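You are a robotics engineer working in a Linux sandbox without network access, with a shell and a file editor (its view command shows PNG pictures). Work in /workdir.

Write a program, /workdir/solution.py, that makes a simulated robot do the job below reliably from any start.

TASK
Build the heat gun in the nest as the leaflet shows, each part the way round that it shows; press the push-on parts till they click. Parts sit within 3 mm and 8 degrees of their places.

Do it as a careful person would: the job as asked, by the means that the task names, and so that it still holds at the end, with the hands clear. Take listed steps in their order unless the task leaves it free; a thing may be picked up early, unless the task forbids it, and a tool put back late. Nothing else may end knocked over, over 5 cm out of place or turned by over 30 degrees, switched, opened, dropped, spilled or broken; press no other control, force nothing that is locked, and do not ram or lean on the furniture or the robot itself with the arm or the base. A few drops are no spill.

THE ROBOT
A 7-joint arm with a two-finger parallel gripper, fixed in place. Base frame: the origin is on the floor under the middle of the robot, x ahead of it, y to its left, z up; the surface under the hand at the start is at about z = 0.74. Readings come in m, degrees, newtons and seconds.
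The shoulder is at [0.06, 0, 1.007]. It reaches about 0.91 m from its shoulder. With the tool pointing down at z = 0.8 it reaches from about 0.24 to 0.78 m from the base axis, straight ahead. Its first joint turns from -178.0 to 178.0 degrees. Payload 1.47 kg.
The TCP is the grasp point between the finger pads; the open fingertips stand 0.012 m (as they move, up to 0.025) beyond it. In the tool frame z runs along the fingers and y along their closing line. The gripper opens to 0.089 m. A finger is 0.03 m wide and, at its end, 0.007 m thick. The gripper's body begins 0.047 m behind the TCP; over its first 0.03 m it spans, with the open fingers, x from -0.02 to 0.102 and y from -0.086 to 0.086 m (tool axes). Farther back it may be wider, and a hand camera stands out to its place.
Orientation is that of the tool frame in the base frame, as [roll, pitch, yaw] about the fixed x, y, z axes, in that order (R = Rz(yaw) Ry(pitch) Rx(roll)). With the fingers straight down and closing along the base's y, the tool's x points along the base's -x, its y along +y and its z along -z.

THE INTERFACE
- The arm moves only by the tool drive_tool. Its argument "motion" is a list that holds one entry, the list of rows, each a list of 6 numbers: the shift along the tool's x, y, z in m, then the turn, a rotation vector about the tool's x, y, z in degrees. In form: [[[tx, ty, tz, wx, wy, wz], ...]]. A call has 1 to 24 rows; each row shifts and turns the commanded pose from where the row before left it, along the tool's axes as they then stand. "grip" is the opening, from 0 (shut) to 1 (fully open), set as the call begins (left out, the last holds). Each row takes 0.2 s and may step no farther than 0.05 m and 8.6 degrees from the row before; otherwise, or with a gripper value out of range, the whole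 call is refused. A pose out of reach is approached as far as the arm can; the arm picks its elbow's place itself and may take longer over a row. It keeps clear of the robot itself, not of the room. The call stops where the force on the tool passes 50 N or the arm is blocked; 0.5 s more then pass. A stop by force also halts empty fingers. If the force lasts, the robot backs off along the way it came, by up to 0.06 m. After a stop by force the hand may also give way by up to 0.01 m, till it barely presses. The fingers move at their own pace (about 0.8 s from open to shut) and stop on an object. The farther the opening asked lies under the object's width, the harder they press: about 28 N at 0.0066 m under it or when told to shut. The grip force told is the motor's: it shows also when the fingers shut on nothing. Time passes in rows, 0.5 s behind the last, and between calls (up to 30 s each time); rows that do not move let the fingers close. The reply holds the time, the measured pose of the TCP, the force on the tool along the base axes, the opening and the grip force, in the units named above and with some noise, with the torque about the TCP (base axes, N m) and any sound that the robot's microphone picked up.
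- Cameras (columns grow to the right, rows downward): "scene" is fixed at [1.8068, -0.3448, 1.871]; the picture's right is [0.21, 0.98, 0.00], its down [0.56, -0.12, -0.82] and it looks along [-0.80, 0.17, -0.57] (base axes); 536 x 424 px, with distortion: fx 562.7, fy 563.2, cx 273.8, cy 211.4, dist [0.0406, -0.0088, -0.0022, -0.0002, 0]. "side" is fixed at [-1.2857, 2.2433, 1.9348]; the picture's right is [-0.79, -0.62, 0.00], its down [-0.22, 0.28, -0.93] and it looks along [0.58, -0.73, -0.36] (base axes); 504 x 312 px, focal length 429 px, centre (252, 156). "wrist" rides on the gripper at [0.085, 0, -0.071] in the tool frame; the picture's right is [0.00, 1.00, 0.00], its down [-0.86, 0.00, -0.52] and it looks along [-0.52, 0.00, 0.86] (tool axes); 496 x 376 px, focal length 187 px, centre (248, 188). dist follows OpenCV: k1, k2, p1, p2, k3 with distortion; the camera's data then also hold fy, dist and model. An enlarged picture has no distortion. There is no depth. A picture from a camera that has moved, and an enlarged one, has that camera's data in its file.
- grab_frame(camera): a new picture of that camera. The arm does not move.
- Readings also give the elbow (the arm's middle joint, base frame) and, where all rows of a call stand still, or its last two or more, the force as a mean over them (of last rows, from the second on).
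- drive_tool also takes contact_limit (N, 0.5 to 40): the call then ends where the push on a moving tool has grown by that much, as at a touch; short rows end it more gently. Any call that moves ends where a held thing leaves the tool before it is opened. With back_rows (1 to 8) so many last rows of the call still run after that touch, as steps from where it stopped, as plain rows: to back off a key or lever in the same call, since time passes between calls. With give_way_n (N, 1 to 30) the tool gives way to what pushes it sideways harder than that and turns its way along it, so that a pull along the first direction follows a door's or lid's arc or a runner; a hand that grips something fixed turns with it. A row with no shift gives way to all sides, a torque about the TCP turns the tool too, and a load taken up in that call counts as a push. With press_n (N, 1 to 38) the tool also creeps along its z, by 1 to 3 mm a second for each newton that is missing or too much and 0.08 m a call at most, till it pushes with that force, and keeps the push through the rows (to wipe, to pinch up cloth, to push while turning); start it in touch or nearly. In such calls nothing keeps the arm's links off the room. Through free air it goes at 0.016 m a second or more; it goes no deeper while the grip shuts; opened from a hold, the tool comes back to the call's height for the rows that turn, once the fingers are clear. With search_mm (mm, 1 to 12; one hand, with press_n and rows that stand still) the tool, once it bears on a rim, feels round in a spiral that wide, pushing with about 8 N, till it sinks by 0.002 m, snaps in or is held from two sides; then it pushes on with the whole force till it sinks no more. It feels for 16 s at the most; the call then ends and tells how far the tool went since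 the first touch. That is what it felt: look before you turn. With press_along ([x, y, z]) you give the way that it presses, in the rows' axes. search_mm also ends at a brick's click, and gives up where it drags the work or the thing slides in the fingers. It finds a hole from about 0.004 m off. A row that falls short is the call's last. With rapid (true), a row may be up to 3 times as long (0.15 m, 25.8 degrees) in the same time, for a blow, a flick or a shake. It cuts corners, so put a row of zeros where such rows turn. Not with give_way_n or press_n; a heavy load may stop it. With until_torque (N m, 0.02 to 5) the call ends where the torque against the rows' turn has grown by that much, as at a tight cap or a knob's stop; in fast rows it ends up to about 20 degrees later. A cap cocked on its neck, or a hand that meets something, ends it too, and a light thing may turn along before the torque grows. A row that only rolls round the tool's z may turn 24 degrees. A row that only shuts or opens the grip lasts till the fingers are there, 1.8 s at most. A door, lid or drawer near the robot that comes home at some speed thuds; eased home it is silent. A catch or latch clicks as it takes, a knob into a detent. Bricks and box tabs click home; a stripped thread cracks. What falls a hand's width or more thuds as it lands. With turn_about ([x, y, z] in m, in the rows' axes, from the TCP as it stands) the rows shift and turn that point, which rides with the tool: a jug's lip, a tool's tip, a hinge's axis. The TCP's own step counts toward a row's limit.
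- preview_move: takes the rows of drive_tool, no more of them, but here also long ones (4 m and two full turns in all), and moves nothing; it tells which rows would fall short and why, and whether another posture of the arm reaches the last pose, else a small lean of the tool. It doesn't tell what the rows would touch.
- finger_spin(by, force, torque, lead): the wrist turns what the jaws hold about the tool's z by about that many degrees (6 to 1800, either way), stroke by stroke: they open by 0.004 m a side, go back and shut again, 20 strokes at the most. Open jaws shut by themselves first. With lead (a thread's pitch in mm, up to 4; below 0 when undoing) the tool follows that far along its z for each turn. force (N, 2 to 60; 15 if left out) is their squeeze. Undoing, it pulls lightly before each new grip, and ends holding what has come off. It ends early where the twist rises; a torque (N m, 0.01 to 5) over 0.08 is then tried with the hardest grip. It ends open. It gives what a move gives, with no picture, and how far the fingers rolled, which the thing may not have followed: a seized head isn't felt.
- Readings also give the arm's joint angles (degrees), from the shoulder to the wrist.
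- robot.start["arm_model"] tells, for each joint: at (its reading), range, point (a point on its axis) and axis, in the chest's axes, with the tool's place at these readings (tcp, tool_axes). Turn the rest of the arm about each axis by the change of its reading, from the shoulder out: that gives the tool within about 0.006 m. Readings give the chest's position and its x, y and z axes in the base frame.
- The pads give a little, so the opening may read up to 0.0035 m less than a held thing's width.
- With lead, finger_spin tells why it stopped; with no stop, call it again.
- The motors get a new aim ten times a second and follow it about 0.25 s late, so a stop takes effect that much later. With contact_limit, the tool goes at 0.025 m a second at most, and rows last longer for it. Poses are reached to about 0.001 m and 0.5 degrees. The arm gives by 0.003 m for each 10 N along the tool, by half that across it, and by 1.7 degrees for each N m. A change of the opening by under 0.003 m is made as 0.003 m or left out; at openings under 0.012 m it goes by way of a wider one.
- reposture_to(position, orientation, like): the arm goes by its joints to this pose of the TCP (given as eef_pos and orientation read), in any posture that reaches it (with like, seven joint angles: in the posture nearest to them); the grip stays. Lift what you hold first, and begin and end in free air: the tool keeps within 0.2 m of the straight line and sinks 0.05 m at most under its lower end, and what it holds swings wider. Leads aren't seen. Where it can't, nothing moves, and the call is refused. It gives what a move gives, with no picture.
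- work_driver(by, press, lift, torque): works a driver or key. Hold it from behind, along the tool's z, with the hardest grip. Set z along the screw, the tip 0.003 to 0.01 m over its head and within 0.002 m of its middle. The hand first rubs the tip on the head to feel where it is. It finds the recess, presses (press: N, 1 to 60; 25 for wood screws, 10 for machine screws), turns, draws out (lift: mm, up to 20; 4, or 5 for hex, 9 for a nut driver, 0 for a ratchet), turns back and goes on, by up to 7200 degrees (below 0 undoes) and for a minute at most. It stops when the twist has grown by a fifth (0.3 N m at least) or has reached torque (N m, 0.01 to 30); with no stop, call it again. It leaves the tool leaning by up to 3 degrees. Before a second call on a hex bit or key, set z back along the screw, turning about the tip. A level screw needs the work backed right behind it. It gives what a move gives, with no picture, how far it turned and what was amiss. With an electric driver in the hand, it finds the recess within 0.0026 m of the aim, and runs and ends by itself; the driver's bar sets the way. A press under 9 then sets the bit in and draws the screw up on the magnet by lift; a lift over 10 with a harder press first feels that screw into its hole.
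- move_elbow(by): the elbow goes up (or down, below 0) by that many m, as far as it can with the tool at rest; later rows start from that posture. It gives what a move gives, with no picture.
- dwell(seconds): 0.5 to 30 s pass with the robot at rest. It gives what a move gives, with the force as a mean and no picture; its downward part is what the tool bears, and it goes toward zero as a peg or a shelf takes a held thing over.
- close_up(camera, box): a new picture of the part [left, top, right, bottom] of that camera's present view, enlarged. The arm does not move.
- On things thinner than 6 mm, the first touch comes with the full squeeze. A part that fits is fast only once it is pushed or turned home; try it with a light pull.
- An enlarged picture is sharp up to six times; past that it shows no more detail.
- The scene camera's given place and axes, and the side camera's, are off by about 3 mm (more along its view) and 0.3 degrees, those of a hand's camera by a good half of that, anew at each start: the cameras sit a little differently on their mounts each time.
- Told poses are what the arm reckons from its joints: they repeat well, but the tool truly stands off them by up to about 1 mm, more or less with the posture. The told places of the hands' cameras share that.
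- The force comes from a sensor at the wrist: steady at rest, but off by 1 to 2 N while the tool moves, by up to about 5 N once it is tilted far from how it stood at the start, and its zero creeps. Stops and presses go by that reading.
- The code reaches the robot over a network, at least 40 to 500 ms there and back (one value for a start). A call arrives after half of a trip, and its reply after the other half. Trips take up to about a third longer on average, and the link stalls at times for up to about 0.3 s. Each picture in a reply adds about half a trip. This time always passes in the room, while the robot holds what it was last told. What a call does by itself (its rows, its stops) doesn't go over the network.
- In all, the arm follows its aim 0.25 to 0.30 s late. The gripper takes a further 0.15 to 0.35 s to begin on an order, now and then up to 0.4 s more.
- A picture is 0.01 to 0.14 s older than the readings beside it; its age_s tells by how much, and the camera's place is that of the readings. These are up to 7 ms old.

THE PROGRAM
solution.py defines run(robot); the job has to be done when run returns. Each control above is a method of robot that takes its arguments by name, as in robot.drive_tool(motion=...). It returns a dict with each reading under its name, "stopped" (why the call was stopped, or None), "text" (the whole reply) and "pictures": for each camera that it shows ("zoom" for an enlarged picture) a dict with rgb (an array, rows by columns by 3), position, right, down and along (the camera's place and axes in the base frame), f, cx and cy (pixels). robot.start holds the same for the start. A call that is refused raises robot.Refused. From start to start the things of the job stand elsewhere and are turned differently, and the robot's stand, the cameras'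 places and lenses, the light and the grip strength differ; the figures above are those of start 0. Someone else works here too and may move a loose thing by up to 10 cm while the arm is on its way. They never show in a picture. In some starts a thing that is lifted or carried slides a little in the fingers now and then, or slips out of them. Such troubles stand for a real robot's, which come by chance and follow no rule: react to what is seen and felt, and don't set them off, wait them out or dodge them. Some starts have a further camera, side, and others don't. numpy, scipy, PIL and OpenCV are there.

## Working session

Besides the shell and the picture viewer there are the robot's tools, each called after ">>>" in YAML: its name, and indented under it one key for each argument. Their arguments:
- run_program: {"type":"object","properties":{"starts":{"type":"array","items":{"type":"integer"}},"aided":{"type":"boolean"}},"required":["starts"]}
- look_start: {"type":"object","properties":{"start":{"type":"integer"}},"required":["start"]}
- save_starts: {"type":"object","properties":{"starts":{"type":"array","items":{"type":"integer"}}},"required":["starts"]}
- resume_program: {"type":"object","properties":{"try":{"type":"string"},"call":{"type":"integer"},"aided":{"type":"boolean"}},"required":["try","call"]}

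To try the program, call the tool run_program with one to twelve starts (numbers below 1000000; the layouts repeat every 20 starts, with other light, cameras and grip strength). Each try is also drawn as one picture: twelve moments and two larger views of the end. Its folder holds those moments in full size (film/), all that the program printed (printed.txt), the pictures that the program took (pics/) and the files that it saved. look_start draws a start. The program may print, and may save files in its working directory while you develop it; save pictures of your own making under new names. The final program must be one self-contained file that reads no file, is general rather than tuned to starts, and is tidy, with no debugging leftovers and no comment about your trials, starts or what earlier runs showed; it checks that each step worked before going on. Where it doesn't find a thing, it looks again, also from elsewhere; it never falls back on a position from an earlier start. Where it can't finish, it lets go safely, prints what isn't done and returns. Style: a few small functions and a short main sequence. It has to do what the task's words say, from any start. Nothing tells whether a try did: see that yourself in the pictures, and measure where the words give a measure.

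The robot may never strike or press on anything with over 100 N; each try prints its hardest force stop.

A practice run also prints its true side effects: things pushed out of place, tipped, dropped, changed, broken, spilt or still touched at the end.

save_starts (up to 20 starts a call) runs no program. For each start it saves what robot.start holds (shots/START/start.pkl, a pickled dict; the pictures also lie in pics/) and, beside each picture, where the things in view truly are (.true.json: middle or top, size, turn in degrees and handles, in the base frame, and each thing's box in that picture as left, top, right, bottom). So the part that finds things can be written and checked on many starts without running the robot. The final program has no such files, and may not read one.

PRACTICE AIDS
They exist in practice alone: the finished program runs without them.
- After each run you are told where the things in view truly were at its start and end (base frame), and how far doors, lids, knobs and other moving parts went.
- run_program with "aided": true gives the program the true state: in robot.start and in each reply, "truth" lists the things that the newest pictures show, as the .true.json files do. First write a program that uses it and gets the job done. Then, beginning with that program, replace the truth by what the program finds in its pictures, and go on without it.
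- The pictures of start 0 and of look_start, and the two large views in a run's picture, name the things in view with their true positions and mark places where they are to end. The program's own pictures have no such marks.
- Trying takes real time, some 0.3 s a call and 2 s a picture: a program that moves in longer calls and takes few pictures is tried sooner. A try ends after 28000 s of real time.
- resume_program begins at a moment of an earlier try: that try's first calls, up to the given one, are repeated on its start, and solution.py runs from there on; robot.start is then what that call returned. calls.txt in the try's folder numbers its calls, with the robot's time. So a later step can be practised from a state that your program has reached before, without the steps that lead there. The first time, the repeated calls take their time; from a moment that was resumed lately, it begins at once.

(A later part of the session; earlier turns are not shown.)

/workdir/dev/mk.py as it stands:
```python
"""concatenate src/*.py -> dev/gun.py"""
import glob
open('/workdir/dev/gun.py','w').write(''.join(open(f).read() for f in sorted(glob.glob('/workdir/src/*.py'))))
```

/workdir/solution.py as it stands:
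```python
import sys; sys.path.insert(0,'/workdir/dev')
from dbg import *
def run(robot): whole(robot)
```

```bash
cd /workdir && python dev/ins.py 035_start4 035_start6 035_start7 035_start0; for s in 4 6 7 0; do echo == $s; cat runs/035_start$s/printed.txt | tail -5; tail -2 runs/035_start$s/log.txt; done
```

```text
--- 035_start4

lower half: m12.5 w42 sh0.0 tip[70.1 -96.6 -12.0] insT(0.1,-2.4) H[-0.2 0.2 -0.6 -0.4 0.2 -0.1] H[-0.2 0.2 -0.6 -0.4 0.2 -0.1]
heater: m10.5 w34.9 sh0.0 tip[212.1 -0.2 -10.3] ins(0.0,-0.6) che:heat[-0.2 0.5 -1.2 -0.3 0.3 0.2]0.69
vane ring: m8.2 w8 sh1.1 tip[99.1 -0.5 12.0] ins(0.3,0.3) che:vane[1.6 -0.5 -1.1 0.0 0.1 -0.2]0.72
motor: m2.2 w27.6 sh4.8 tip[82.8 0.8 0.1] ins(-0.5,0.2) che:moto[1.0 0.6 -0.4 0.1 -1.4 -0.3]0.59
fan wheel: m5.9 w44.4 sh0.0 tip[329.9 -52.9 -44.2] layT(0.7,-1.6)
fan wheel: m9.5 w16 sh0.0 tip[41.1 0.8 14.4] LU SNAP H[6.3 3.4 -0.1 -0.3 0.2 -2.4] H[6.3 3.4 -0.1 -0.3 0.2 -2.4] H[0.4 1.4 -0.4 -0.3 0.2 -0.2] H[0.4 1.4 -0.4 -0.3 0.2 -0.2] H[0.2 0.7 -0.5 -0.3 0.2 -0.0] H[0.2 0.7 -0.5 -0.3 0.2 -0.0] che:fan [1.0 -1.6 0.2 -0.0 -0.1 0.9]0.75
air grille: m13.9 w6 sh0.0 tip[6.9 0.8 11.5] ins(0.3,0.0) che:air [-0.3 1.0 -0.8 0.0 0.2 0.0]0.63
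trigger: m10.3 w30.2 sh1.3 tip[99.0 -72.0 -0.7] ins(0.2,-0.8) che:trig[0.3 0.1 -0.5 1.1 4.0 0.2]0.72
switch: m12.1 w26 sh1.3 tip[64.6 -62.4 -1.3] ins(0.3,-0.9) che:swit[-0.5 0.1 0.4 -0.2 -0.7 0.2]0.81
board: m11.1 w18.1 sh0.7 tip[69.5 -98.1 -0.5] ins(-0.4,-0.9) che:boar[0.5 0.5 0.1 -0.1 0.1 0.1]0.66
cutout: m7.2 w24 sh4.2 tip[86.4 -35.1 -0.7] ins(-0.2,1.0) che:cuto[0.4 0.5 0.0 -0.3 0.3 0.6]0.80
inlet: m14.1 w24 sh0.3 tip[55.9 -150.6 0.9] insT(0.2,-1.1) che:inle[0.7 1.3 -0.1 -0.4 -0.0 0.1]0.74
capacitor: m5.1 w26 sh1.3 tip[58.2 -141.3 -0.5] ins(-0.4,-0.5) che:capa[0.8 0.3 -0.2 -0.4 0.0 -0.1]0.78 H[0.1 2.5 -0.5 -0.3 0.1 0.1] H[0.1 2.5 -0.5 -0.3 0.1 0.1] H[-0.2 0.8 -0.6 -0.3 0.1 0.1] H[-0.2 0.8 -0.6 -0.3 0.1 0.1] H[-0.3 1.3 -0.7 -0.4 0.1 0.1] H[-0.3 1.3 -0.7 -0.4 0.1 0.1]
   che:heat[0.9 -0.3 -1.7 0.3 0.2 0.0]0.75
   che:vane[0.3 -0.8 -0.4 -0.1 -0.2 -0.3]0.65
   che:moto[0.1 -1.4 0.2 -0.1 0.8 0.8]0.68
   che:fan [1.0 -1.6 1.2 -0.1 -0.1 0.9]0.74
   che:air [-0.3 -1.2 -1.0 0.3 -0.3 0.2]0.65
   che:trig[1.0 -0.2 -1.4 1.4 3.6 2.5]0.71
   che:swit[0.1 0.0 0.3 0.1 -0.6 0.2]0.81
   che:boar[-0.2 -0.2 1.0 0.7 0.3 0.9]0.70
   che:cuto[0.7 -0.4 -0.2 0.1 -0.0 0.5]0.70
   che:inle[0.0 -0.5 0.0 0.2 -0.1 0.2]0.78
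   che:capa[0.4 -0.7 0.0 0.2 -0.3 0.4]0.79 H[-0.2 1.2 -1.1 -0.3 0.1 0.1] H[-0.2 1.2 -1.1 -0.3 0.1 0.1] H[0.4 1.3 -0.7 -0.3 0.1 -0.0] H[0.4 1.3 -0.7 -0.3 0.1 -0.0] H[0.7 0.7 -0.5 -0.3 0.2 -0.1] H[0.7 0.7 -0.5 -0.3 0.2 -0.1]
upper half: m6.8 w58 sh0.0 tip[46.2 0.6 1.3] ins(0.6,-1.9) preT(-0.2,-3.6) SNAP H[1.0 1.7 -1.2 -0.6 -0.0 -0.2] H[0.4 1.2 -1.0 -0.7 0.1 -0.1]
heat shield: m10.7 w57.0 sh0.0 tip[193.1 0.5 -13.4] ins(-0.5,0.1) SNAP che:heat[-0.2 1.9 -0.0 -0.3 -0.5 0.7]0.71
nozzle: m10.6 w39.6 sh0.0 tip[237.4 -0.1 -14.8] insT(-5.5,-0.3) SNAP che:nozz[0.5 -0.0 -0.2 -0.1 -0.5 -0.3]0.59
knob: m10.8 w22 sh0.0 tip[75.6 1.3 30.1] !!sight !!take !!build_in
knob: m10.6 w22 sh0.0 tip[75.6 1.3 30.1] insT(-0.1,-6.7) insT(-0.1,-2.3) insT(0.3,-4.0) preT(0.2,-4.5) SNAP che:knob[0.3 -0.4 -0.4 0.5 0.6 0.0]0.65
grip pad: m10.1 w64 sh0.0 tip[73.4 -85.8 22.8] ins(0.0,-0.2) SNAP che:grip[0.4 -0.3 -2.1 -0.8 -1.9 0.1]0.76 H[-0.3 0.3 -0.8 -0.5 0.1 0.4] H[-0.4 0.7 -1.2 -0.3 0.2 0.1]
   che:heat[1.9 -2.0 -0.8 -0.3 -0.2 -0.5]0.75
   che:nozz[1.6 -2.6 -0.2 0.2 -0.6 -0.8]0.60
   che:knob[0.0 -0.3 0.3 0.1 0.5 -0.0]0.66
   che:grip[-0.2 -0.6 -1.2 -0.8 -1.9 -0.3]0.76
--- 035_start6

lower half: m12.9 w42 sh0.0 tip[70.1 -96.6 -12.0] ins(0.2,-1.0) H[-0.2 -0.0 -0.5 -0.6 0.5 -0.1] H[-0.2 -0.0 -0.5 -0.6 0.5 -0.1]
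heater: m4.2 w34.9 sh0.0 tip[239.0 -0.6 -16.0] ins(0.8,-1.3) che:heat[-0.5 0.2 -0.3 -0.3 -1.0 0.1]0.69
vane ring: m7.3 w8 sh2.2 tip[98.4 17.2 2.9] ins(-0.2,-0.9) che:vane[0.8 -0.3 -0.3 0.0 0.0 0.2]0.72
motor: m2.4 w27.6 sh4.8 tip[82.5 0.1 -0.3] ins(-0.4,0.4) che:moto[-0.1 0.2 -0.7 -0.0 -1.4 0.1]0.59
fan wheel: m4.9 w44.4 sh0.0 tip[311.0 -172.0 -44.4] layT(-1.3,-1.0)
fan wheel: m9.5 w16 sh0.0 tip[39.5 -0.0 14.9] LU SNAP H[3.8 2.0 -0.6 -0.5 0.4 -1.2] H[3.8 2.0 -0.6 -0.5 0.4 -1.2] H[-0.4 0.5 -0.5 -0.5 0.5 0.1] H[-0.4 0.5 -0.5 -0.5 0.5 0.1] che:fan [2.1 -0.3 0.6 0.0 -1.1 0.0]0.70
air grille: m13.7 w6 sh0.0 tip[6.4 0.6 10.8] ins(0.2,1.0) che:air [0.2 -1.1 -0.6 0.0 -0.1 0.1]0.62
trigger: m10.7 w30.2 sh1.3 tip[98.4 -72.1 -0.6] ins(0.4,-0.2) che:trig[0.5 0.1 -0.8 1.0 3.6 1.2]0.71
switch: m12.1 w26 sh1.3 tip[64.7 -63.2 -1.1] ins(-0.2,-0.5) che:swit[0.3 -0.0 -0.3 0.0 0.7 0.6]0.76
board: m10.9 w18.1 sh0.0 tip[69.5 -98.8 0.7] ins(0.1,-0.3) che:boar[-0.1 0.3 0.3 -0.6 0.2 -0.2]0.66
cutout: m6.8 w24 sh4.4 tip[86.6 -35.6 -0.7] ins(-0.1,0.3) che:cuto[0.5 0.2 0.1 0.0 0.1 -0.0]0.62
inlet: m14.3 w24 sh0.3 tip[56.1 -151.5 0.8] ins(-0.1,-0.4) che:inle[1.0 0.5 0.6 -0.5 -0.0 0.3]0.78
capacitor: m5.4 w26 sh1.3 tip[58.2 -142.3 -0.3] ins(-0.1,-0.5) che:capa[0.4 0.2 -0.2 -0.6 0.3 -0.2]0.75 H[-0.1 1.0 -0.3 -0.5 0.5 0.3] H[-0.1 1.0 -0.3 -0.5 0.5 0.3] H[-0.2 0.2 -0.5 -0.6 0.4 -0.0] H[-0.2 0.2 -0.5 -0.6 0.4 -0.0]
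   che:heat[0.7 -0.5 -1.8 0.4 0.2 0.1]0.71
   che:vane[1.3 0.1 -1.3 0.2 -1.7 0.0]0.57
   che:moto[0.8 -0.2 1.1 0.0 1.0 0.0]0.64
   che:fan [2.4 -0.2 0.0 0.1 -1.1 0.1]0.71
   che:air [0.2 -0.6 -0.7 -0.2 -0.5 0.1]0.59
   che:trig[0.8 -0.3 -1.2 1.2 3.7 1.4]0.74
   che:swit[1.1 -0.1 -0.5 0.7 -0.3 0.6]0.78
   che:boar[0.5 0.2 -0.2 0.5 -0.0 0.2]0.68
   che:cuto[1.0 0.1 -0.7 0.0 0.1 0.1]0.72
   che:inle[0.6 -0.4 -0.1 -0.0 0.1 0.0]0.69
   che:capa[0.6 -0.4 -0.5 0.1 0.1 -0.3]0.75 H[-0.2 0.3 -0.2 -0.6 0.5 0.0] H[-0.2 0.3 -0.2 -0.6 0.5 0.0]
upper half: m5.7 w42 sh0.0 tip[68.9 -100.1 2.2] ins(0.2,-1.2) preT(0.3,-3.1) SNAP H[-0.1 0.7 -0.9 -0.8 0.3 -0.1]
heat shield: m10.8 w57.0 sh0.0 tip[192.6 0.2 -13.9] ins(-0.9,-0.3) SNAP che:heat[-0.1 0.3 -0.6 0.0 -0.3 0.1]0.72
nozzle: m10.6 w39.6 sh0.0 tip[236.7 -0.3 -15.4] insT(-5.7,-0.1) SNAP che:nozz[1.3 -0.0 0.4 -0.1 -0.4 -0.1]0.62
knob: m10.1 w22 sh0.0 tip[75.3 1.0 29.9] insT(-0.2,-4.9) SNAP che:knob[-0.0 -2.3 -0.9 0.1 0.2 0.0]0.63
grip pad: m10.3 w23 sh0.0 tip[72.5 -87.2 23.1] ins(-0.3,-0.3) SNAP che:grip[0.1 -1.0 -1.9 1.9 -0.4 -0.4]0.66 H[0.1 -0.8 -0.8 -0.7 0.6 -0.4] H[-0.4 -0.3 -1.2 -0.5 0.5 -0.0]
   che:heat[2.0 -0.1 0.8 -0.7 0.8 -0.2]0.75
   che:nozz[2.4 -0.3 0.4 -0.0 0.4 -0.2]0.56
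   che:knob[-0.1 -0.3 0.8 -0.4 0.5 -0.1]0.63
   che:grip[-0.0 -0.5 -1.6 -0.7 -1.9 -0.4]0.69
--- 035_start7

lower half: m12.9 w42 sh0.0 tip[70.1 -96.6 -12.0] ins(-0.2,-0.4) H[-0.2 0.2 0.1 -0.6 0.6 0.0] H[-0.2 0.2 0.1 -0.6 0.6 0.0]
heater: m4.8 w34.9 sh0.0 tip[312.3 -157.1 -45.4] layT(-0.1,-1.5)
heater: m12.9 w34.9 sh0.0 tip[211.9 0.2 -14.1] ins(0.3,-1.3) che:heat[-0.9 -0.9 0.4 0.8 0.0 0.1]0.68
vane ring: m6.3 w8 sh1.1 tip[98.6 0.7 11.6] ins(1.0,0.4) che:vane[-0.6 1.1 -0.7 0.0 -0.1 0.1]0.59
motor: m2.0 w27.6 sh4.8 tip[82.3 -0.5 -0.0] ins(0.0,-0.5) che:moto[-2.1 -0.1 -2.0 -0.2 -1.3 -0.1]0.63
fan wheel: m5.9 w44.4 sh0.0 tip[271.2 -141.7 -44.3] layT(-0.1,-1.4)
fan wheel: m9.5 w16 sh0.0 tip[39.1 -0.8 14.6] LU SNAP H[0.1 -0.7 -0.4 -0.6 0.6 -0.1] H[0.1 -0.7 -0.4 -0.6 0.6 -0.1] che:fan [2.3 0.1 0.5 0.1 1.0 -0.5]0.71
air grille: m12.6 w6 sh0.0 tip[6.8 -0.6 9.9] ins(0.2,0.3) che:air [0.2 -0.4 -0.4 -0.0 -0.2 0.3]0.65
trigger: m10.9 w30.2 sh1.3 tip[98.7 -73.5 -0.7] ins(-0.1,0.2) che:trig[0.5 -0.0 -0.9 1.0 4.0 1.2]0.73
switch: m12.0 w26 sh1.3 tip[64.6 -63.7 -0.8] ins(-1.0,0.0) che:swit[0.2 -0.1 0.1 -0.1 -0.1 0.5]0.75
board: m11.1 w18.1 sh0.0 tip[69.0 -99.6 1.2] insT(-0.1,-1.0) che:boar[-0.0 -0.0 0.3 -0.1 0.3 -0.1]0.68
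cutout: m5.9 w24 sh5.2 tip[86.8 -36.8 -0.8] ins(0.1,-0.0) che:cuto[-0.1 0.4 0.7 -0.4 0.2 0.0]0.76
inlet: m14.2 w24 sh0.3 tip[55.9 -152.7 1.0] insT(0.2,-0.4) che:inle[0.0 0.0 -0.3 -0.5 0.2 0.2]0.74
capacitor: m5.0 w26 sh1.3 tip[58.4 -143.1 -0.0] ins(0.2,0.5) che:capa[-0.2 1.1 0.7 -0.4 -0.1 0.1]0.75 H[0.3 0.0 -0.4 -0.5 0.5 -0.1] H[0.3 0.0 -0.4 -0.5 0.5 -0.1]
   che:heat[0.4 -0.4 -0.5 0.2 0.7 -0.0]0.73
   che:vane[1.4 0.1 -1.2 -2.1 -1.7 0.1]0.53
   che:moto[1.3 -0.0 -0.1 -0.0 1.1 -0.5]0.66
   che:fan [2.0 0.2 1.1 0.0 1.1 -0.5]0.72
   che:air [-0.4 -0.5 0.1 0.1 -0.4 0.4]0.57
   che:trig[0.7 -0.0 -1.2 1.1 3.8 1.9]0.73
   che:swit[-0.1 -0.4 0.2 -0.1 -0.8 0.7]0.74
   che:boar[-0.0 0.1 0.5 0.4 0.0 -0.0]0.67
   che:cuto[-0.1 0.2 0.4 -0.0 0.1 0.1]0.76
   che:inle[0.2 -0.1 0.5 -0.1 0.1 0.2]0.70
   che:capa[-0.2 0.1 0.1 -0.0 0.0 0.2]0.77 H[0.3 0.0 -0.6 -0.5 0.4 -0.2] H[0.3 0.0 -0.6 -0.5 0.4 -0.2]
upper half: m6.9 w58 sh0.0 tip[41.8 -0.1 1.1] ins(-0.1,-1.4) preT(0.1,-3.8) SNAP H[-0.0 0.2 -0.5 -0.9 0.5 -0.1]
heat shield: m8.2 w57.0 sh0.0 tip[196.6 -0.4 -12.4] insT(-0.8,0.1) SNAP che:heat[-0.1 -0.3 -0.5 -0.1 -0.2 0.0]0.69
nozzle: m9.2 w39.6 sh0.0 tip[245.7 -0.5 -13.9] insT(-4.8,-0.2) SNAP che:nozz[0.1 -0.3 0.6 0.0 -0.2 -0.1]0.51
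knob: m10.8 w22 sh0.0 tip[75.4 0.5 30.0] insT(0.2,-4.8) insT(0.1,-4.2) preT(0.3,-3.9) SNAP che:knob[0.0 -0.9 -0.5 0.2 0.5 -0.0]0.57
grip pad: m10.4 w23 sh0.0 tip[72.7 -87.8 23.4] ins(0.2,-0.6) SNAP che:grip[0.2 0.5 -0.1 1.1 0.1 -0.2]0.63 H[-0.1 -0.7 -0.5 -0.6 0.6 -0.2] H[-0.4 0.9 0.0 -0.4 0.6 -0.1]
   che:heat[1.0 0.0 -0.3 -0.4 1.1 0.1]0.75
   che:nozz[1.0 0.1 -0.9 0.1 -0.2 0.2]0.59
   che:knob[0.2 -0.3 -0.2 -0.1 0.6 -0.0]0.64
   che:grip[0.3 -0.7 -1.9 -0.9 -1.7 -0.5]0.70
--- 035_start0

lower half: m12.5 w42 sh0.0 tip[70.1 -96.6 -12.0] ins(0.2,-1.7) H[0.9 1.4 -0.3 -0.0 -0.2 -0.3] H[0.9 1.4 -0.3 -0.0 -0.2 -0.3] H[0.1 -0.2 -0.3 0.0 -0.2 0.2] H[0.1 -0.2 -0.3 0.0 -0.2 0.2]
heater: m10.6 w34.9 sh0.0 tip[212.3 0.4 -8.7] ins(-0.2,-1.0) che:heat[-0.2 -0.3 -0.2 -0.7 0.4 -0.0]0.64
vane ring: m8.2 w8 sh1.1 tip[98.3 -0.4 13.1] ins(0.2,-0.5) che:vane[1.9 -1.1 -0.2 0.1 -0.1 -0.3]0.63
motor: m2.3 w27.6 sh4.8 tip[82.5 0.1 0.8] ins(0.2,0.7) che:moto[-0.1 0.4 -1.2 0.0 -1.3 -0.3]0.59
fan wheel: m5.8 w44.4 sh0.0 tip[332.2 -69.6 -43.8] layT(0.1,-1.7)
fan wheel: m9.4 w16 sh0.0 tip[41.5 -0.2 15.9] LU SNAP H[7.2 3.4 0.2 0.0 -0.1 -2.4] H[7.2 3.4 0.2 0.0 -0.1 -2.4] H[0.2 0.3 -0.2 0.1 -0.2 -0.1] H[0.2 0.3 -0.2 0.1 -0.2 -0.1] che:fan [1.2 -0.7 0.6 0.1 -0.5 0.4]0.69
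air grille: m13.8 w6 sh0.0 tip[6.8 0.2 11.2] ins(0.3,-0.3) che:air [0.7 0.9 -0.3 0.0 -0.7 0.2]0.67
trigger: m10.1 w30.2 sh1.3 tip[98.8 -72.8 -0.1] ins(0.0,-0.9) che:trig[0.9 -0.1 -0.9 0.9 3.1 1.0]0.64
switch: m12.0 w26 sh1.3 tip[64.7 -63.2 -0.5] ins(-0.3,-0.4) che:swit[-0.4 0.3 1.0 -0.1 -0.6 0.0]0.77
board: m10.5 w18.1 sh0.7 tip[69.9 -98.7 -0.2] insT(0.2,-1.2) che:boar[-0.1 -0.5 0.8 0.2 -0.5 -0.4]0.69
cutout: m6.7 w24 sh5.1 tip[86.5 -35.4 -0.7] ins(-0.3,0.5) che:cuto[0.8 0.8 0.9 -0.5 -0.1 -0.1]0.73
inlet: m14.0 w24 sh0.3 tip[55.8 -151.6 0.4] ins(0.0,-0.5) che:inle[-0.4 -0.6 0.3 0.6 -0.1 -0.3]0.67
capacitor: m5.3 w26 sh1.3 tip[58.2 -140.8 -0.3] ins(-0.2,-0.6) che:capa[0.7 0.3 0.1 -0.5 -0.1 -0.1]0.70 H[0.9 1.7 -0.3 0.1 -0.3 0.1] H[0.9 1.7 -0.3 0.1 -0.3 0.1] H[-0.0 0.7 -0.3 0.2 -0.2 0.1] H[-0.0 0.7 -0.3 0.2 -0.2 0.1]
   che:heat[-0.0 -0.1 -0.6 0.1 0.2 0.0]0.71
   che:vane[0.6 -0.9 -0.8 0.0 -0.8 0.1]0.52
   che:moto[0.4 -0.8 0.7 -0.1 0.4 0.4]0.63
   che:fan [1.3 -0.7 1.1 -0.0 -0.5 0.4]0.72
   che:air [-0.1 -0.1 0.0 -0.2 -0.3 0.1]0.59
   che:trig[0.5 0.0 -0.6 1.2 4.1 3.6]0.68
   che:swit[-0.2 -0.5 1.2 0.5 -0.6 0.3]0.72
   che:boar[-0.6 -0.3 1.1 -0.0 0.1 0.2]0.66
   che:cuto[0.2 -0.2 0.9 -0.0 0.1 0.0]0.74
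   che:inle[-0.1 -0.4 0.7 -0.1 -0.0 0.3]0.72
   che:capa[-0.4 -0.4 1.0 -0.3 0.1 -0.2]0.70 H[-0.1 0.7 -0.5 0.1 -0.2 0.1] H[-0.1 0.7 -0.5 0.1 -0.2 0.1]
upper half: m6.7 w58 sh0.0 tip[45.4 0.7 1.7] insT(0.3,-2.5) preT(-0.3,-4.4) SNAP H[-0.2 0.6 -0.3 -0.3 -0.2 0.1] H[-0.7 0.1 -0.3 -0.3 -0.2 0.2]
heat shield: m10.8 w57.0 sh0.0 tip[192.0 0.8 -11.6] ins(-1.1,-0.3) SNAP che:heat[0.8 -0.5 0.1 -0.3 0.3 -0.1]0.68
nozzle: m10.5 w39.6 sh0.0 tip[236.4 0.6 -12.0] insT(-5.2,-0.5) SNAP che:nozz[0.8 -0.0 0.3 -0.0 -0.8 0.2]0.53
knob: m10.6 w22 sh0.0 tip[74.3 0.6 31.2] insT(0.2,-6.7) insT(0.3,-2.3) SNAP che:knob[0.1 -0.3 0.2 0.5 0.4 0.0]0.56
grip pad: m10.2 w64 sh0.0 tip[72.0 -87.4 23.3] ins(-0.0,-0.4) SNAP che:grip[0.4 0.0 -1.8 -0.3 -1.9 0.3]0.70 H[-0.3 0.1 -0.2 0.0 -0.1 0.2]
   che:heat[1.0 0.8 0.3 -0.4 0.2 0.5]0.70
   che:nozz[1.2 0.9 0.1 0.1 -1.5 0.4]0.59
   che:knob[0.2 -0.2 0.5 0.1 0.3 0.1]0.59
   che:grip[-0.1 -0.5 -1.1 -0.6 -1.6 0.2]0.68
== 4
 #711 t1506 2r [0.0 -0.0 -40.0]  -> [428.2 127.9 914.8] F[-0.1 0.4 -0.8] M[-0.05 -0.01 -0.03] J[-6 -1 -70 53] g88.3/0 
== end real 1625s cpu 372s
== 6
 #638 t1354 2r [-0.0 0.0 -40.0]  -> [476.8 -23.4 915.6] F[0.0 0.3 0.8] M[-0.07 0.02 -0.02] J[14 2 -91 53] g88.8/0 
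== end real 1495s cpu 367s
== 7
 #614 t1336 2r [0.0 -0.0 -40.0]  -> [477.5 -22.3 915.2] F[-0.6 1.0 0.2] M[-0.14 -0.06 -0.02] J[6 1 -90 54] g88.8/0 
== end real 1521s cpu 382s
== 0
 #646 t1448 1r [-0.0 0.0 -40.0]  -> [427.6 76.0 914.0] F[-1.1 0.1 -0.8] M[-0.01 -0.18 -0.04] J[-21 -7 -72 53] g88.4/0 
== end real 1606s cpu 397s
```

View /workdir/runs/035_start4/film.png

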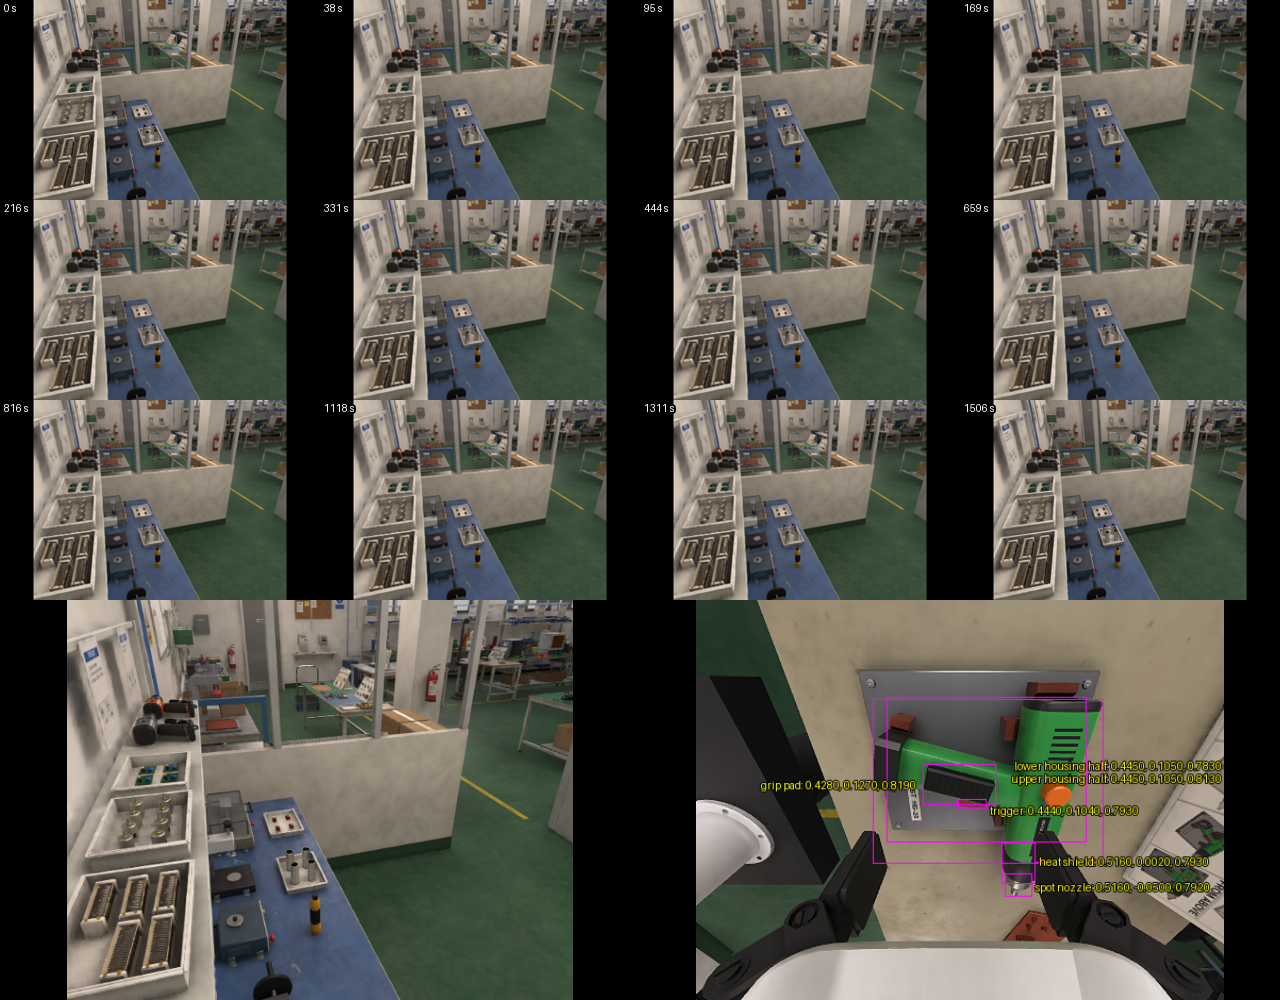

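```bash
cd /workdir && cp -r src dev/src_ctx7 && cat src/*.py > solution.py && python -c "import solution"
```

```text
(no output)
```

>>> run_program:
  starts: [2,15]

```text
start 2: the program ran to its end; ended at 1355 s after 652 calls; force stops 0; side effects: none; picture: runs/036_start2/film.png
truly, at the start (base frame, m): lower housing half middle [0.448, 0.148, 0.758], turned -52.0 degrees; air grille middle [0.738, 0.126, 0.774], turned 42.0 degrees; vane ring middle [0.766, 0.093, 0.774], turned 39.0 degrees; heater cartridge middle [0.778, 0.182, 0.772], turned 35.0 degrees; fan motor middle [0.648, -0.076, 0.767], turned 134.0 degrees; ceramic cutout middle [0.195, 0.253, 0.754], turned -149.0 degrees; trigger switch middle [0.146, 0.287, 0.754], turned 171.0 degrees; speed board middle [0.064, 0.495, 0.754], turned -160.0 degrees; block capacitor middle [0.138, 0.413, 0.754], turned 83.0 degrees; mains inlet middle [0.337, 0.558, 0.755], turned 140.0 degrees; trigger middle [-0.025, 0.527, 0.751], turned 13.0 degrees; fan wheel middle [0.747, -0.027, 0.748], turned 98.0 degrees; upper housing half middle [0.215, 0.723, 0.759], turned 69.0 degrees; heat shield middle [0.695, 0.178, 0.778], turned -49.0 degrees; spot nozzle middle [0.588, 0.048, 0.755], turned -43.0 degrees; grip pad middle [0.614, -0.012, 0.745], turned 133.0 degrees
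truly, at the end (base frame, m): lower housing half middle [0.345, 0.353, 0.783], turned -45.0 degrees; air grille middle [0.333, 0.465, 0.793], turned 44.0 degrees; trigger middle [0.344, 0.351, 0.793], turned -59.0 degrees; upper housing half middle [0.345, 0.353, 0.813], turned -45.0 degrees; heat shield middle [0.468, 0.33, 0.793], turned 66.0 degrees; spot nozzle middle [0.505, 0.292, 0.793], turned 45.0 degrees; grip pad middle [0.317, 0.356, 0.819], turned 135.0 degrees; heat knob middle [0.381, 0.416, 0.83], turned -122.0 degrees; leaflet middle [0.639, 0.567, 0.873], turned -50.0 degrees

start 15: the program ran to its end; ended at 1642 s after 758 calls; force stops 0; side effects: none; picture: runs/036_start15/film.png
truly, at the start (base frame, m): lower housing half middle [0.37, -0.13, 0.758], turned -93.0 degrees; air grille middle [0.555, -0.334, 0.774], turned 12.0 degrees; vane ring middle [0.563, -0.377, 0.774], turned 9.0 degrees; heater cartridge middle [0.616, -0.305, 0.772], turned 5.0 degrees; fan motor middle [0.343, -0.266, 0.767], turned -7.0 degrees; ceramic cutout middle [0.599, 0.228, 0.754], turned 179.0 degrees; trigger switch middle [0.33, 0.31, 0.754], turned -125.0 degrees; speed board middle [0.475, 0.606, 0.754], turned 124.0 degrees; block capacitor middle [0.27, 0.413, 0.754], turned -151.0 degrees; mains inlet middle [0.377, 0.391, 0.755], turned 164.0 degrees; trigger middle [0.421, 0.518, 0.751], turned -115.0 degrees; fan wheel middle [0.611, 0.082, 0.748], turned 76.0 degrees; upper housing half middle [0.595, 0.421, 0.759], turned 86.0 degrees; heat shield middle [0.542, -0.268, 0.778], turned -79.0 degrees; spot nozzle middle [0.651, -0.136, 0.755], turned 109.0 degrees; grip pad middle [0.435, -0.367, 0.745], turned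 -111.0 degrees
truly, at the end (base frame, m): lower housing half middle [0.445, 0.104, 0.783], turned -90.0 degrees; air grille middle [0.516, 0.192, 0.793], turned -179.0 degrees; heater cartridge middle [0.515, 0.023, 0.794], turned 172.0 degrees; trigger middle [0.443, 0.104, 0.793], turned -102.0 degrees; upper housing half middle [0.445, 0.105, 0.813], turned -90.0 degrees; heat shield middle [0.516, 0.003, 0.793], turned 148.0 degrees; spot nozzle middle [0.516, -0.05, 0.792], turned 2.0 degrees; grip pad middle [0.451, -0.16, 0.752], turned 60.0 degrees; heat knob middle [0.515, 0.124, 0.83], turned 19.0 degrees; parts rest middle [0.579, -0.313, 0.751], turned -79.0 degrees; leaflet middle [0.821, 0.081, 0.873], turned -93.0 degrees
Stopped: the grip pad could not be fitted. Not fitted: grip pad
```

```bash
cd /workdir && ls runs/036_start15 && ls runs/036_start15/pics | wc -l && tail -130 runs/036_start15/calls.txt | cut -c1-260
```

```text
calls.txt
film
film.png
pics
printed.txt
solution.py
540
629 1383.1 s close_up
630 1386.1 s drive_tool
631 1388.2 s reposture_to
632 1395.7 s drive_tool
633 1395.8 s close_up
634 1398.5 s drive_tool
635 1398.7 s close_up
636 1401.1 s drive_tool
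637 1402.4 s drive_tool
638 1403.7 s drive_tool
639 1405.1 s drive_tool
640 1406.4 s drive_tool
641 1407.9 s drive_tool
642 1409.8 s drive_tool
643 1412.9 s drive_tool
644 1414.2 s drive_tool
645 1415.1 s drive_tool
646 1418.2 s drive_tool
647 1418.4 s close_up
648 1418.6 s close_up
649 1422.1 s drive_tool
650 1422.2 s close_up
651 1430.7 s drive_tool
652 1432.2 s drive_tool
653 1432.3 s close_up
654 1450.6 s drive_tool
655 1451.9 s drive_tool
656 1452.1 s close_up
657 1454.7 s drive_tool
658 1454.9 s close_up
659 1457.3 s drive_tool
660 1458.6 s drive_tool
661 1459.9 s drive_tool
662 1461.2 s drive_tool
663 1462.7 s drive_tool
664 1464.0 s drive_tool
665 1467.1 s drive_tool
666 1467.2 s close_up
667 1471.5 s drive_tool
668 1472.6 s drive_tool
669 1473.9 s drive_tool
670 1482.8 s drive_tool
671 1482.9 s close_up
672 1485.8 s drive_tool
673 1485.9 s close_up
674 1488.3 s drive_tool
675 1489.8 s drive_tool
676 1491.9 s drive_tool
677 1497.0 s drive_tool
678 1497.2 s close_up
679 1500.8 s drive_tool
680 1501.9 s drive_tool
681 1503.0 s drive_tool
682 1508.4 s drive_tool
683 1508.5 s close_up
684 1510.9 s drive_tool
685 1511.1 s close_up
686 1512.8 s drive_tool
687 1514.1 s drive_tool
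688 1515.4 s drive_tool
689 1516.7 s drive_tool
690 1518.8 s drive_tool
691 1520.9 s drive_tool
692 1524.0 s drive_tool
693 1524.1 s close_up
694 1528.2 s drive_tool
695 1529.5 s drive_tool
696 1533.5 s drive_tool
697 1533.7 s close_up
698 1536.1 s drive_tool
699 1536.2 s close_up
700 1538.0 s drive_tool
701 1539.3 s drive_tool
702 1540.6 s drive_tool
703 1542.7 s drive_tool
704 1544.8 s drive_tool
705 1547.1 s drive_tool
706 1547.2 s close_up
707 1551.4 s drive_tool
708 1552.7 s drive_tool
709 1557.0 s drive_tool
710 1557.2 s close_up
711 1559.6 s drive_tool
712 1559.8 s close_up
713 1561.5 s drive_tool
714 1562.8 s drive_tool
715 1564.9 s drive_tool
716 1567.0 s drive_tool
717 1569.3 s drive_tool
718 1569.4 s close_up
719 1573.4 s drive_tool
720 1574.7 s drive_tool
721 1578.7 s drive_tool
722 1578.9 s close_up
723 1581.3 s drive_tool
724 1581.5 s close_up
725 1583.2 s drive_tool
726 1584.5 s drive_tool
727 1585.8 s drive_tool
728 1587.1 s drive_tool
729 1589.2 s drive_tool
730 1591.3 s drive_tool
731 1593.6 s drive_tool
732 1593.7 s close_up
733 1597.8 s drive_tool
734 1599.1 s drive_tool
735 1600.6 s drive_tool
736 1604.8 s drive_tool
737 1605.0 s close_up
738 1607.4 s drive_tool
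739 1607.5 s close_up
740 1609.0 s drive_tool
741 1611.2 s drive_tool
742 1613.2 s drive_tool
743 1615.5 s drive_tool
744 1615.7 s close_up
745 1619.3 s drive_tool
746 1620.6 s drive_tool
747 1624.6 s drive_tool
748 1624.7 s close_up
749 1627.1 s drive_tool
750 1627.3 s close_up
751 1629.0 s drive_tool
752 1631.1 s drive_tool
753 1633.2 s drive_tool
754 1635.5 s drive_tool
755 1635.6 s close_up
756 1639.3 s drive_tool
757 1640.7 s drive_tool
758 1642.2 s drive_tool
```

View /workdir/runs/036_start15/film.png

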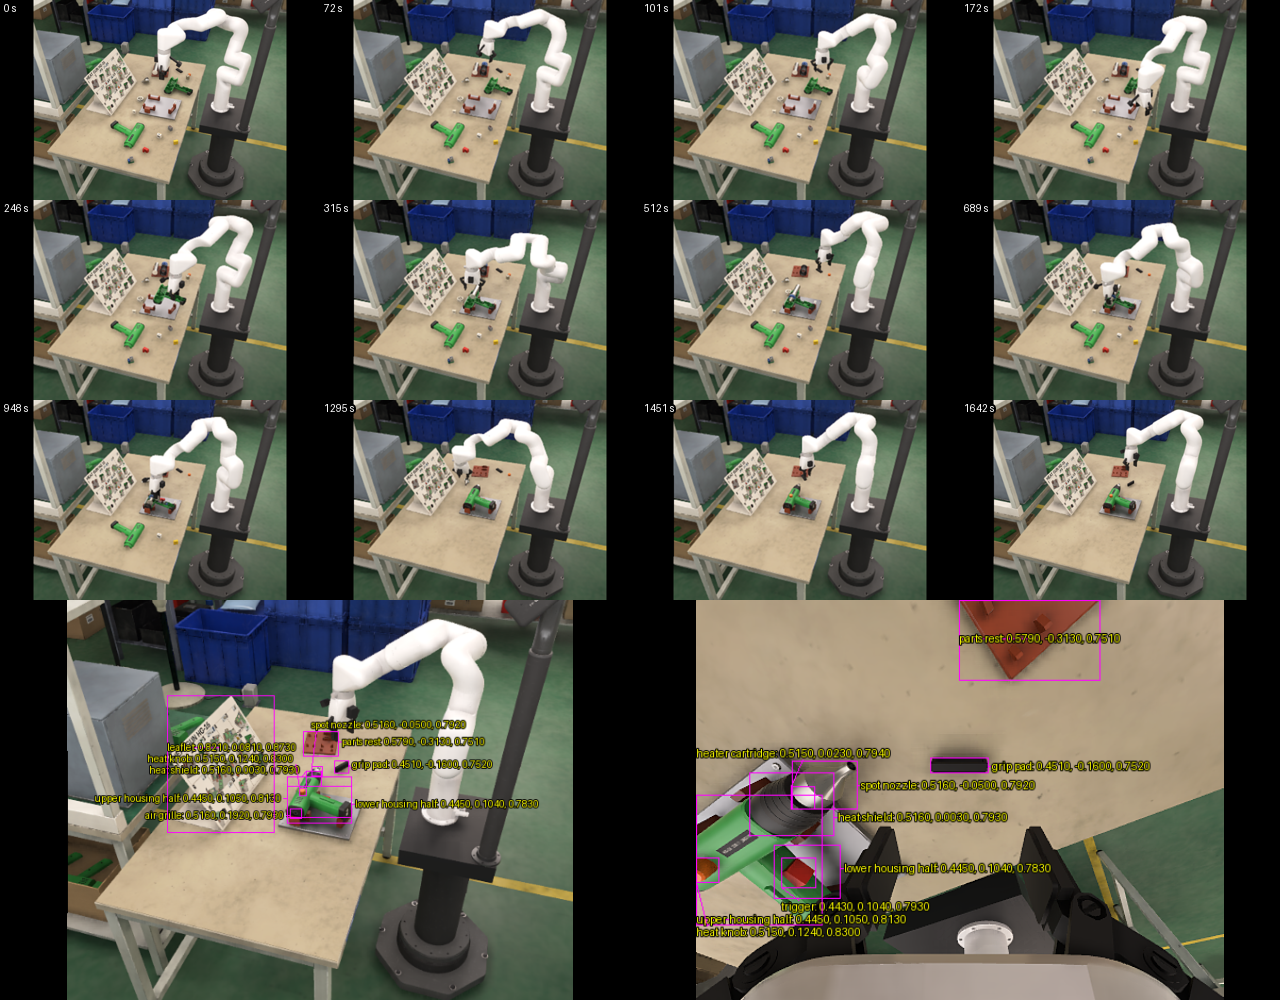

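```bash
cd /workdir && ls runs/036_start15/pics | tail -62 | head -8; python - <<'E'
import cv2,glob,numpy as np
fs=sorted(glob.glob('runs/036_start15/pics/*.png'))[-29:-9]
ims=[]
for f in fs:
    im=cv2.resize(cv2.imread(f),(330,250)); cv2.putText(im,f.split('/')[-1][:-4],(4,16),0,0.5,(0,0,255),1); ims.append(im)
cv2.imwrite('v/a.png',np.vstack([np.hstack(ims[i:i+5]) for i in range(0,20,5)]))
E
```

```text
678_zoom.json
678_zoom.png
682_zoom.json
682_zoom.png
684_zoom.json
684_zoom.png
696_zoom.json
696_zoom.png
```

View /workdir/v/a.png

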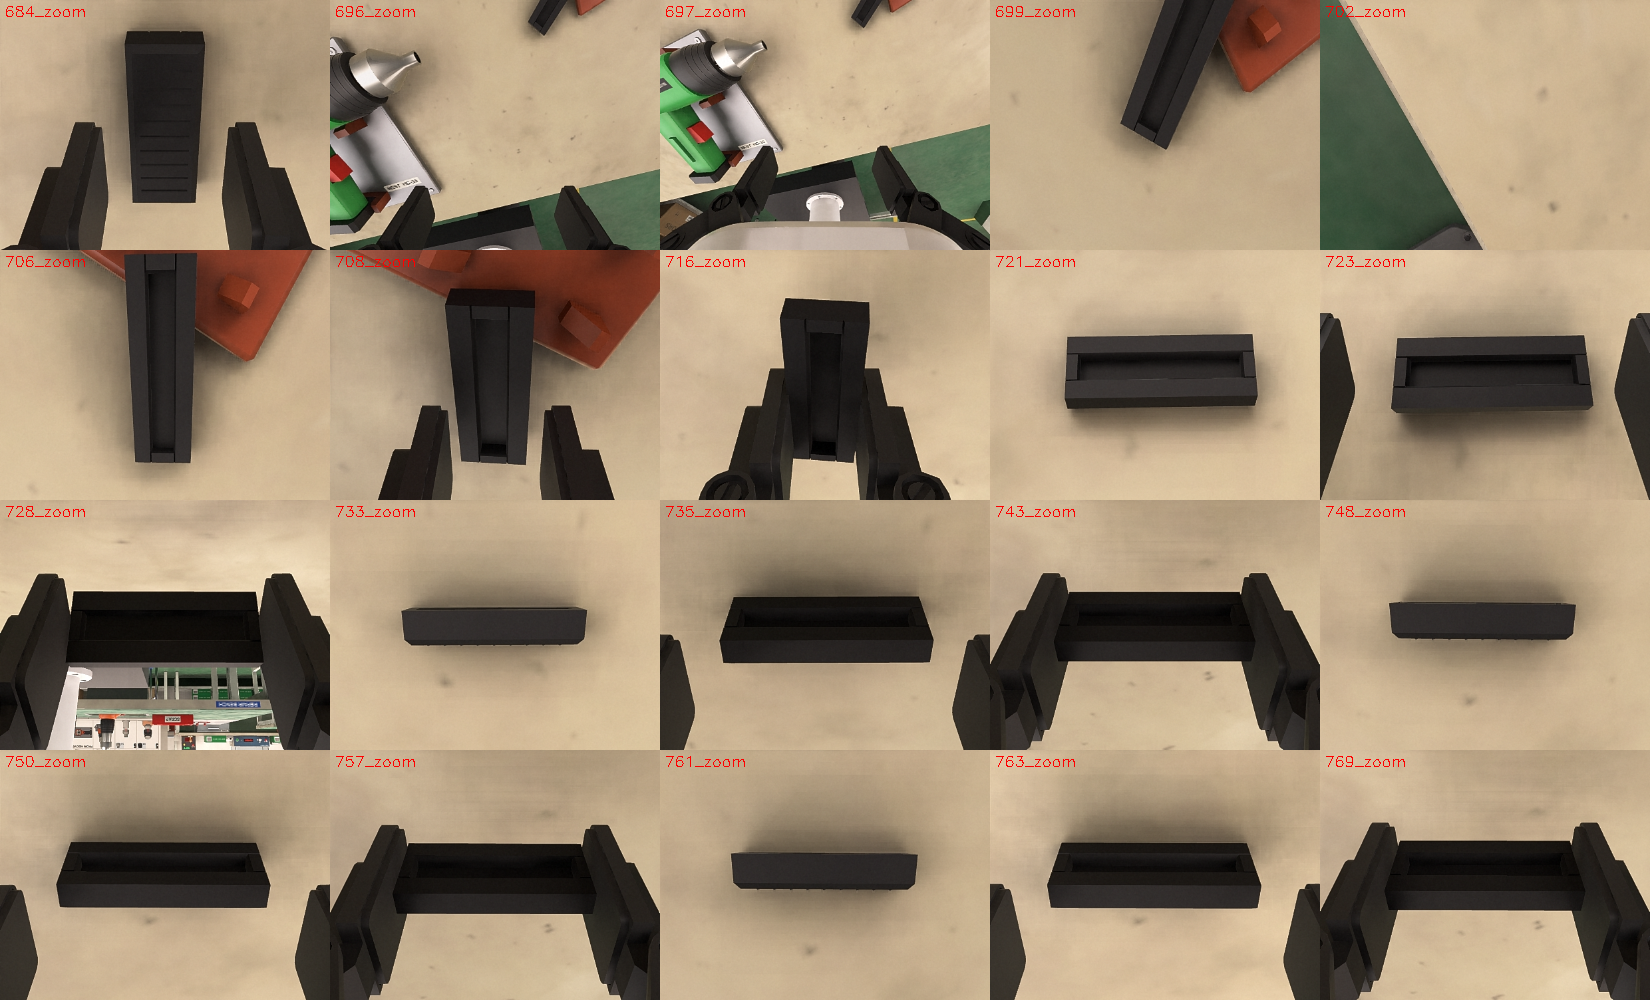

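```bash
cd /workdir && grep -h -B1 -i "left the tool" runs/*/log.txt | cut -c1-330; grep -l -i "left the tool" runs/*/log.txt runs/*/printed.txt; cat dev/t27.py; cat dev/gv.py | head -50
```

```text
  > sight lower half
   #374 t781 24r [-175.7 136.8 -106.5]  -> [299.7 336.7 888.9] F[-0.1 -0.2 0.4] M[0.02 0.01 0.01] J[-44 -6 -25 49] g0.0/23 heard: thud | stopped in row 9: the held thing left the tool; the commanded pose is now the measured one
--
   #512 t1075 4r [0.0 0.0 0.0] {'press_n': 38} -> [467.8 -23.6 815.8] F[-8.7 1.5 32.1] M[-0.14 0.36 0.04] J[-1 13 -1 34] g42.9/28 
   #513 t1079 10r [-0.0 0.5 4.0] {'contact_limit': 7} -> [467.3 -23.3 813.8] F[0.0 -0.4 1.6] M[-0.15 -0.12 -0.05] J[-1 13 -1 33] g43.2/28 stopped in row 10: the held thing left the tool; the commanded pose is now the measured one
runs/023_start15/log.txt
runs/033_start6/log.txt
runs/012_start15/printed.txt
runs/013_start15/printed.txt
runs/015_start15/printed.txt
from gv import *
import sys
SH=np.array([60,0,1007.])
NESTS={1:pose(515,249,794,rz=-90),3:pose(515,149,794,rz=-90),4:pose(515,200,794,rz=-90),5:pose(328.6,541,794,rz=-45),6:pose(565,49,794,rz=-90),7:pose(565,49,794,rz=-90)}
for s in map(int,sys.argv[1].split(',')):
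    parts=gun_parts(); leaf,nest,rack=fixtures(); nest.pose=NESTS.get(s,NESTS[4])
    h=tr.T['heater cartridge'][s]; sh=tr.T['heat shield'][s]
    yaw=sh['yaw']; best=None
    for k in range(4):
        R=pose(rz=yaw+90*k); R=pose(*(np.array(h['centre'][:2])*1000-apply(R@RACK_PLACES['heater'],[0,0,63.9])[:2]),740)@R
        e=norm(apply(R@RACK_PLACES['heat shield'],[0,0,22])[:2]-np.array(sh['centre'][:2])*1000)
        if best is None or e<best[0]: best=e,R
    rack.pose=best[1]
    for p in parts:
        if p.name in RACK_PLACES: p.pose=rack.pose@RACK_PLACES[p.name]; continue
        t=tr.T[NAMES.get(p.name,p.name)].get(s)
        if t is None: p.pose=pose(-300,0,740); continue
        r=p.rests[0]; yaw=t['yaw']
        if p.name=='nozzle': yaw=yaw-90-bearing(r[:3,2])
        if p.name=='grip pad': yaw-=15
        p.pose=pose(t['centre'][0]*1000,t['centre'][1]*1000,740,rz=yaw)@pose(*-apply(r,p.shape.middle)[:2])@r
    out=f'{s} (rack {best[0]:.0f}): '
    for p in parts:
        r=norm((p.centre-SH)[:2])
        if p.pose[0,3]>0 and (r>690 or r<270 or p.name in sys.argv[2:]):
            here=Relief(p.centre,740,[(q.shape,q.pose) for q in parts+[rack] if q is not p and q.pose is not None and not q.seated])
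            there=Relief(apply(nest.pose@p.seat,p.shape.centre),740,[(q.shape,q.pose) for q in parts+[nest] if q is not p and (q.seated or q is nest)])
            way=nest.pose[:3,:3]@(-Z if p.push is None else p.push)
            path=[-way*p.depth/2,-way*(p.depth+2)] if abs(way[2])<.5 else []
            m=plan_move(p,[nest.pose@p.seat@a for a in p.alike],here,there,SH,path,0 if p.push is not None else 6); kind=''
            if m is None:
                for rest in sorted(p.rests, key=lambda rest: min(angle(rest[2, :3], (p.seat @ T)[2, :3]) for T in p.alike)):
                    spot=np.array([450,-100,740.]); m=plan_move(p,[pose(*spot, rz=yaw) @ pose(*-apply(rest, p.shape.centre)[:2]) @ rest for yaw in range(0, 360, 30)],here,Relief(spot,740,[]),SH); kind='turn '
                    if m: break
            out+=f'\n   {p.name} r{r:.0f} '+(f'{kind}m{m.merit:.1f} w{m.width} sh{m.short:.1f} pick{posture(m.source@m.grasp,SH).round()} ytilt{(m.source@m.grasp)[2,1]:.2f} place{posture(m.goal@m.grasp,SH).round()}' if m else 'NONE!!!!')
        p.pose=nest.pose@p.seat; p.seated=True
    print(out,flush=True)
import mk
from gun import *
import pickle,glob,time,tr
np.set_printoptions(precision=2,suppress=True,linewidth=170)
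M15=pose(-.1,.22,2.43,.14,-.05,.04)
FS=finger_shape(88.8)
def load(pat,mount=np.eye(4),wood=(0.1,-0.2)):
    vs=[]
    for f in sorted(glob.glob('/workdir/'+pat)):
        p=pickle.load(open(f,'rb')); T=p['tool'].copy()
        if abs(T[2,3])<10: T[:3,3]*=1000
        v=View(p,p.get('mount',mount),np.array(p.get('wood',wood)),(finger_shape(p['gap']) if 'gap' in p else FS,T)); v.name=f; v.tool=T; vs.append(v)
    return vs
def draw(v,items,sc=1,others=(),gamma=1):
    im=cv2.resize(np.ascontiguousarray(v.rgb[...,::-1]),None,fx=sc,fy=sc,interpolation=cv2.INTER_CUBIC)
    if gamma!=1: im=(255*(im/255.)**gamma).astype('uint8')
    for s,T in items:
        if T is None: continue
        p,n=v.seen(s,T,others)
        if len(p)<3: continue
        o,w=v.edge_offsets(v.project(p),n,max(.8,.15*v.f/norm(v.eye-p.mean(0))))
        for u,ww in zip(v.project(p),w):
            cv2.circle(im,tuple((((u+.5)*sc-.5)*16).astype(int)),12,(255,255,0) if ww>.4 else (255,0,255),-1,cv2.LINE_AA,4)
    return im
def sheet(ims,n,out='/workdir/v/a.png'):
    ims=list(ims); ims+=[ims[0]*0]*(-len(ims)%n)
    cv2.imwrite(out,np.vstack([np.hstack(ims[i:i+n]) for i in range(0,len(ims),n)]))
NAMES={'lower half':'lower housing half','heater':'heater cartridge','motor':'fan motor','switch':'trigger switch','board':'speed board','cutout':'ceramic cutout','inlet':'mains inlet','capacitor':'block capacitor','upper half':'upper housing half','nozzle':'spot nozzle','knob':'heat knob'}
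WOOD={0:(.07,-.16),2:(.075,-.11),5:(.12,-.2),13:(.11,-.2),19:(.135,-.28),6:(.093,-.2)}
things={t.name:t for t in [*fixtures(),*gun_parts()]}
def ld(run,n):
    d=pickle.load(open(glob.glob(f'/workdir/runs/{run}*/w/{n}.pkl')[0],'rb')); c=d['camera']
    v=View(dict(rgb=d['rgb'],f=d['f'],cx=d['centre'][0]+.5,cy=d['centre'][1]+.5,right=c[:3,0],down=c[:3,1],along=c[:3,2],position=c[:3,3]/1000),pose(),d['wood'],(finger_shape(round(d['gap'],1)),d['tool'])); v.d=d
    v.others=[(things[n].shape,T) for n,T in d['poses'].items() if T is not None]; return v
def delta(shape,T0,T,ax=np.eye(4)):
    F=pose(*apply(T0,shape.centre),*unpose(ax)[3:]); return unpose(inv(F)@T@inv(T0)@F)
```

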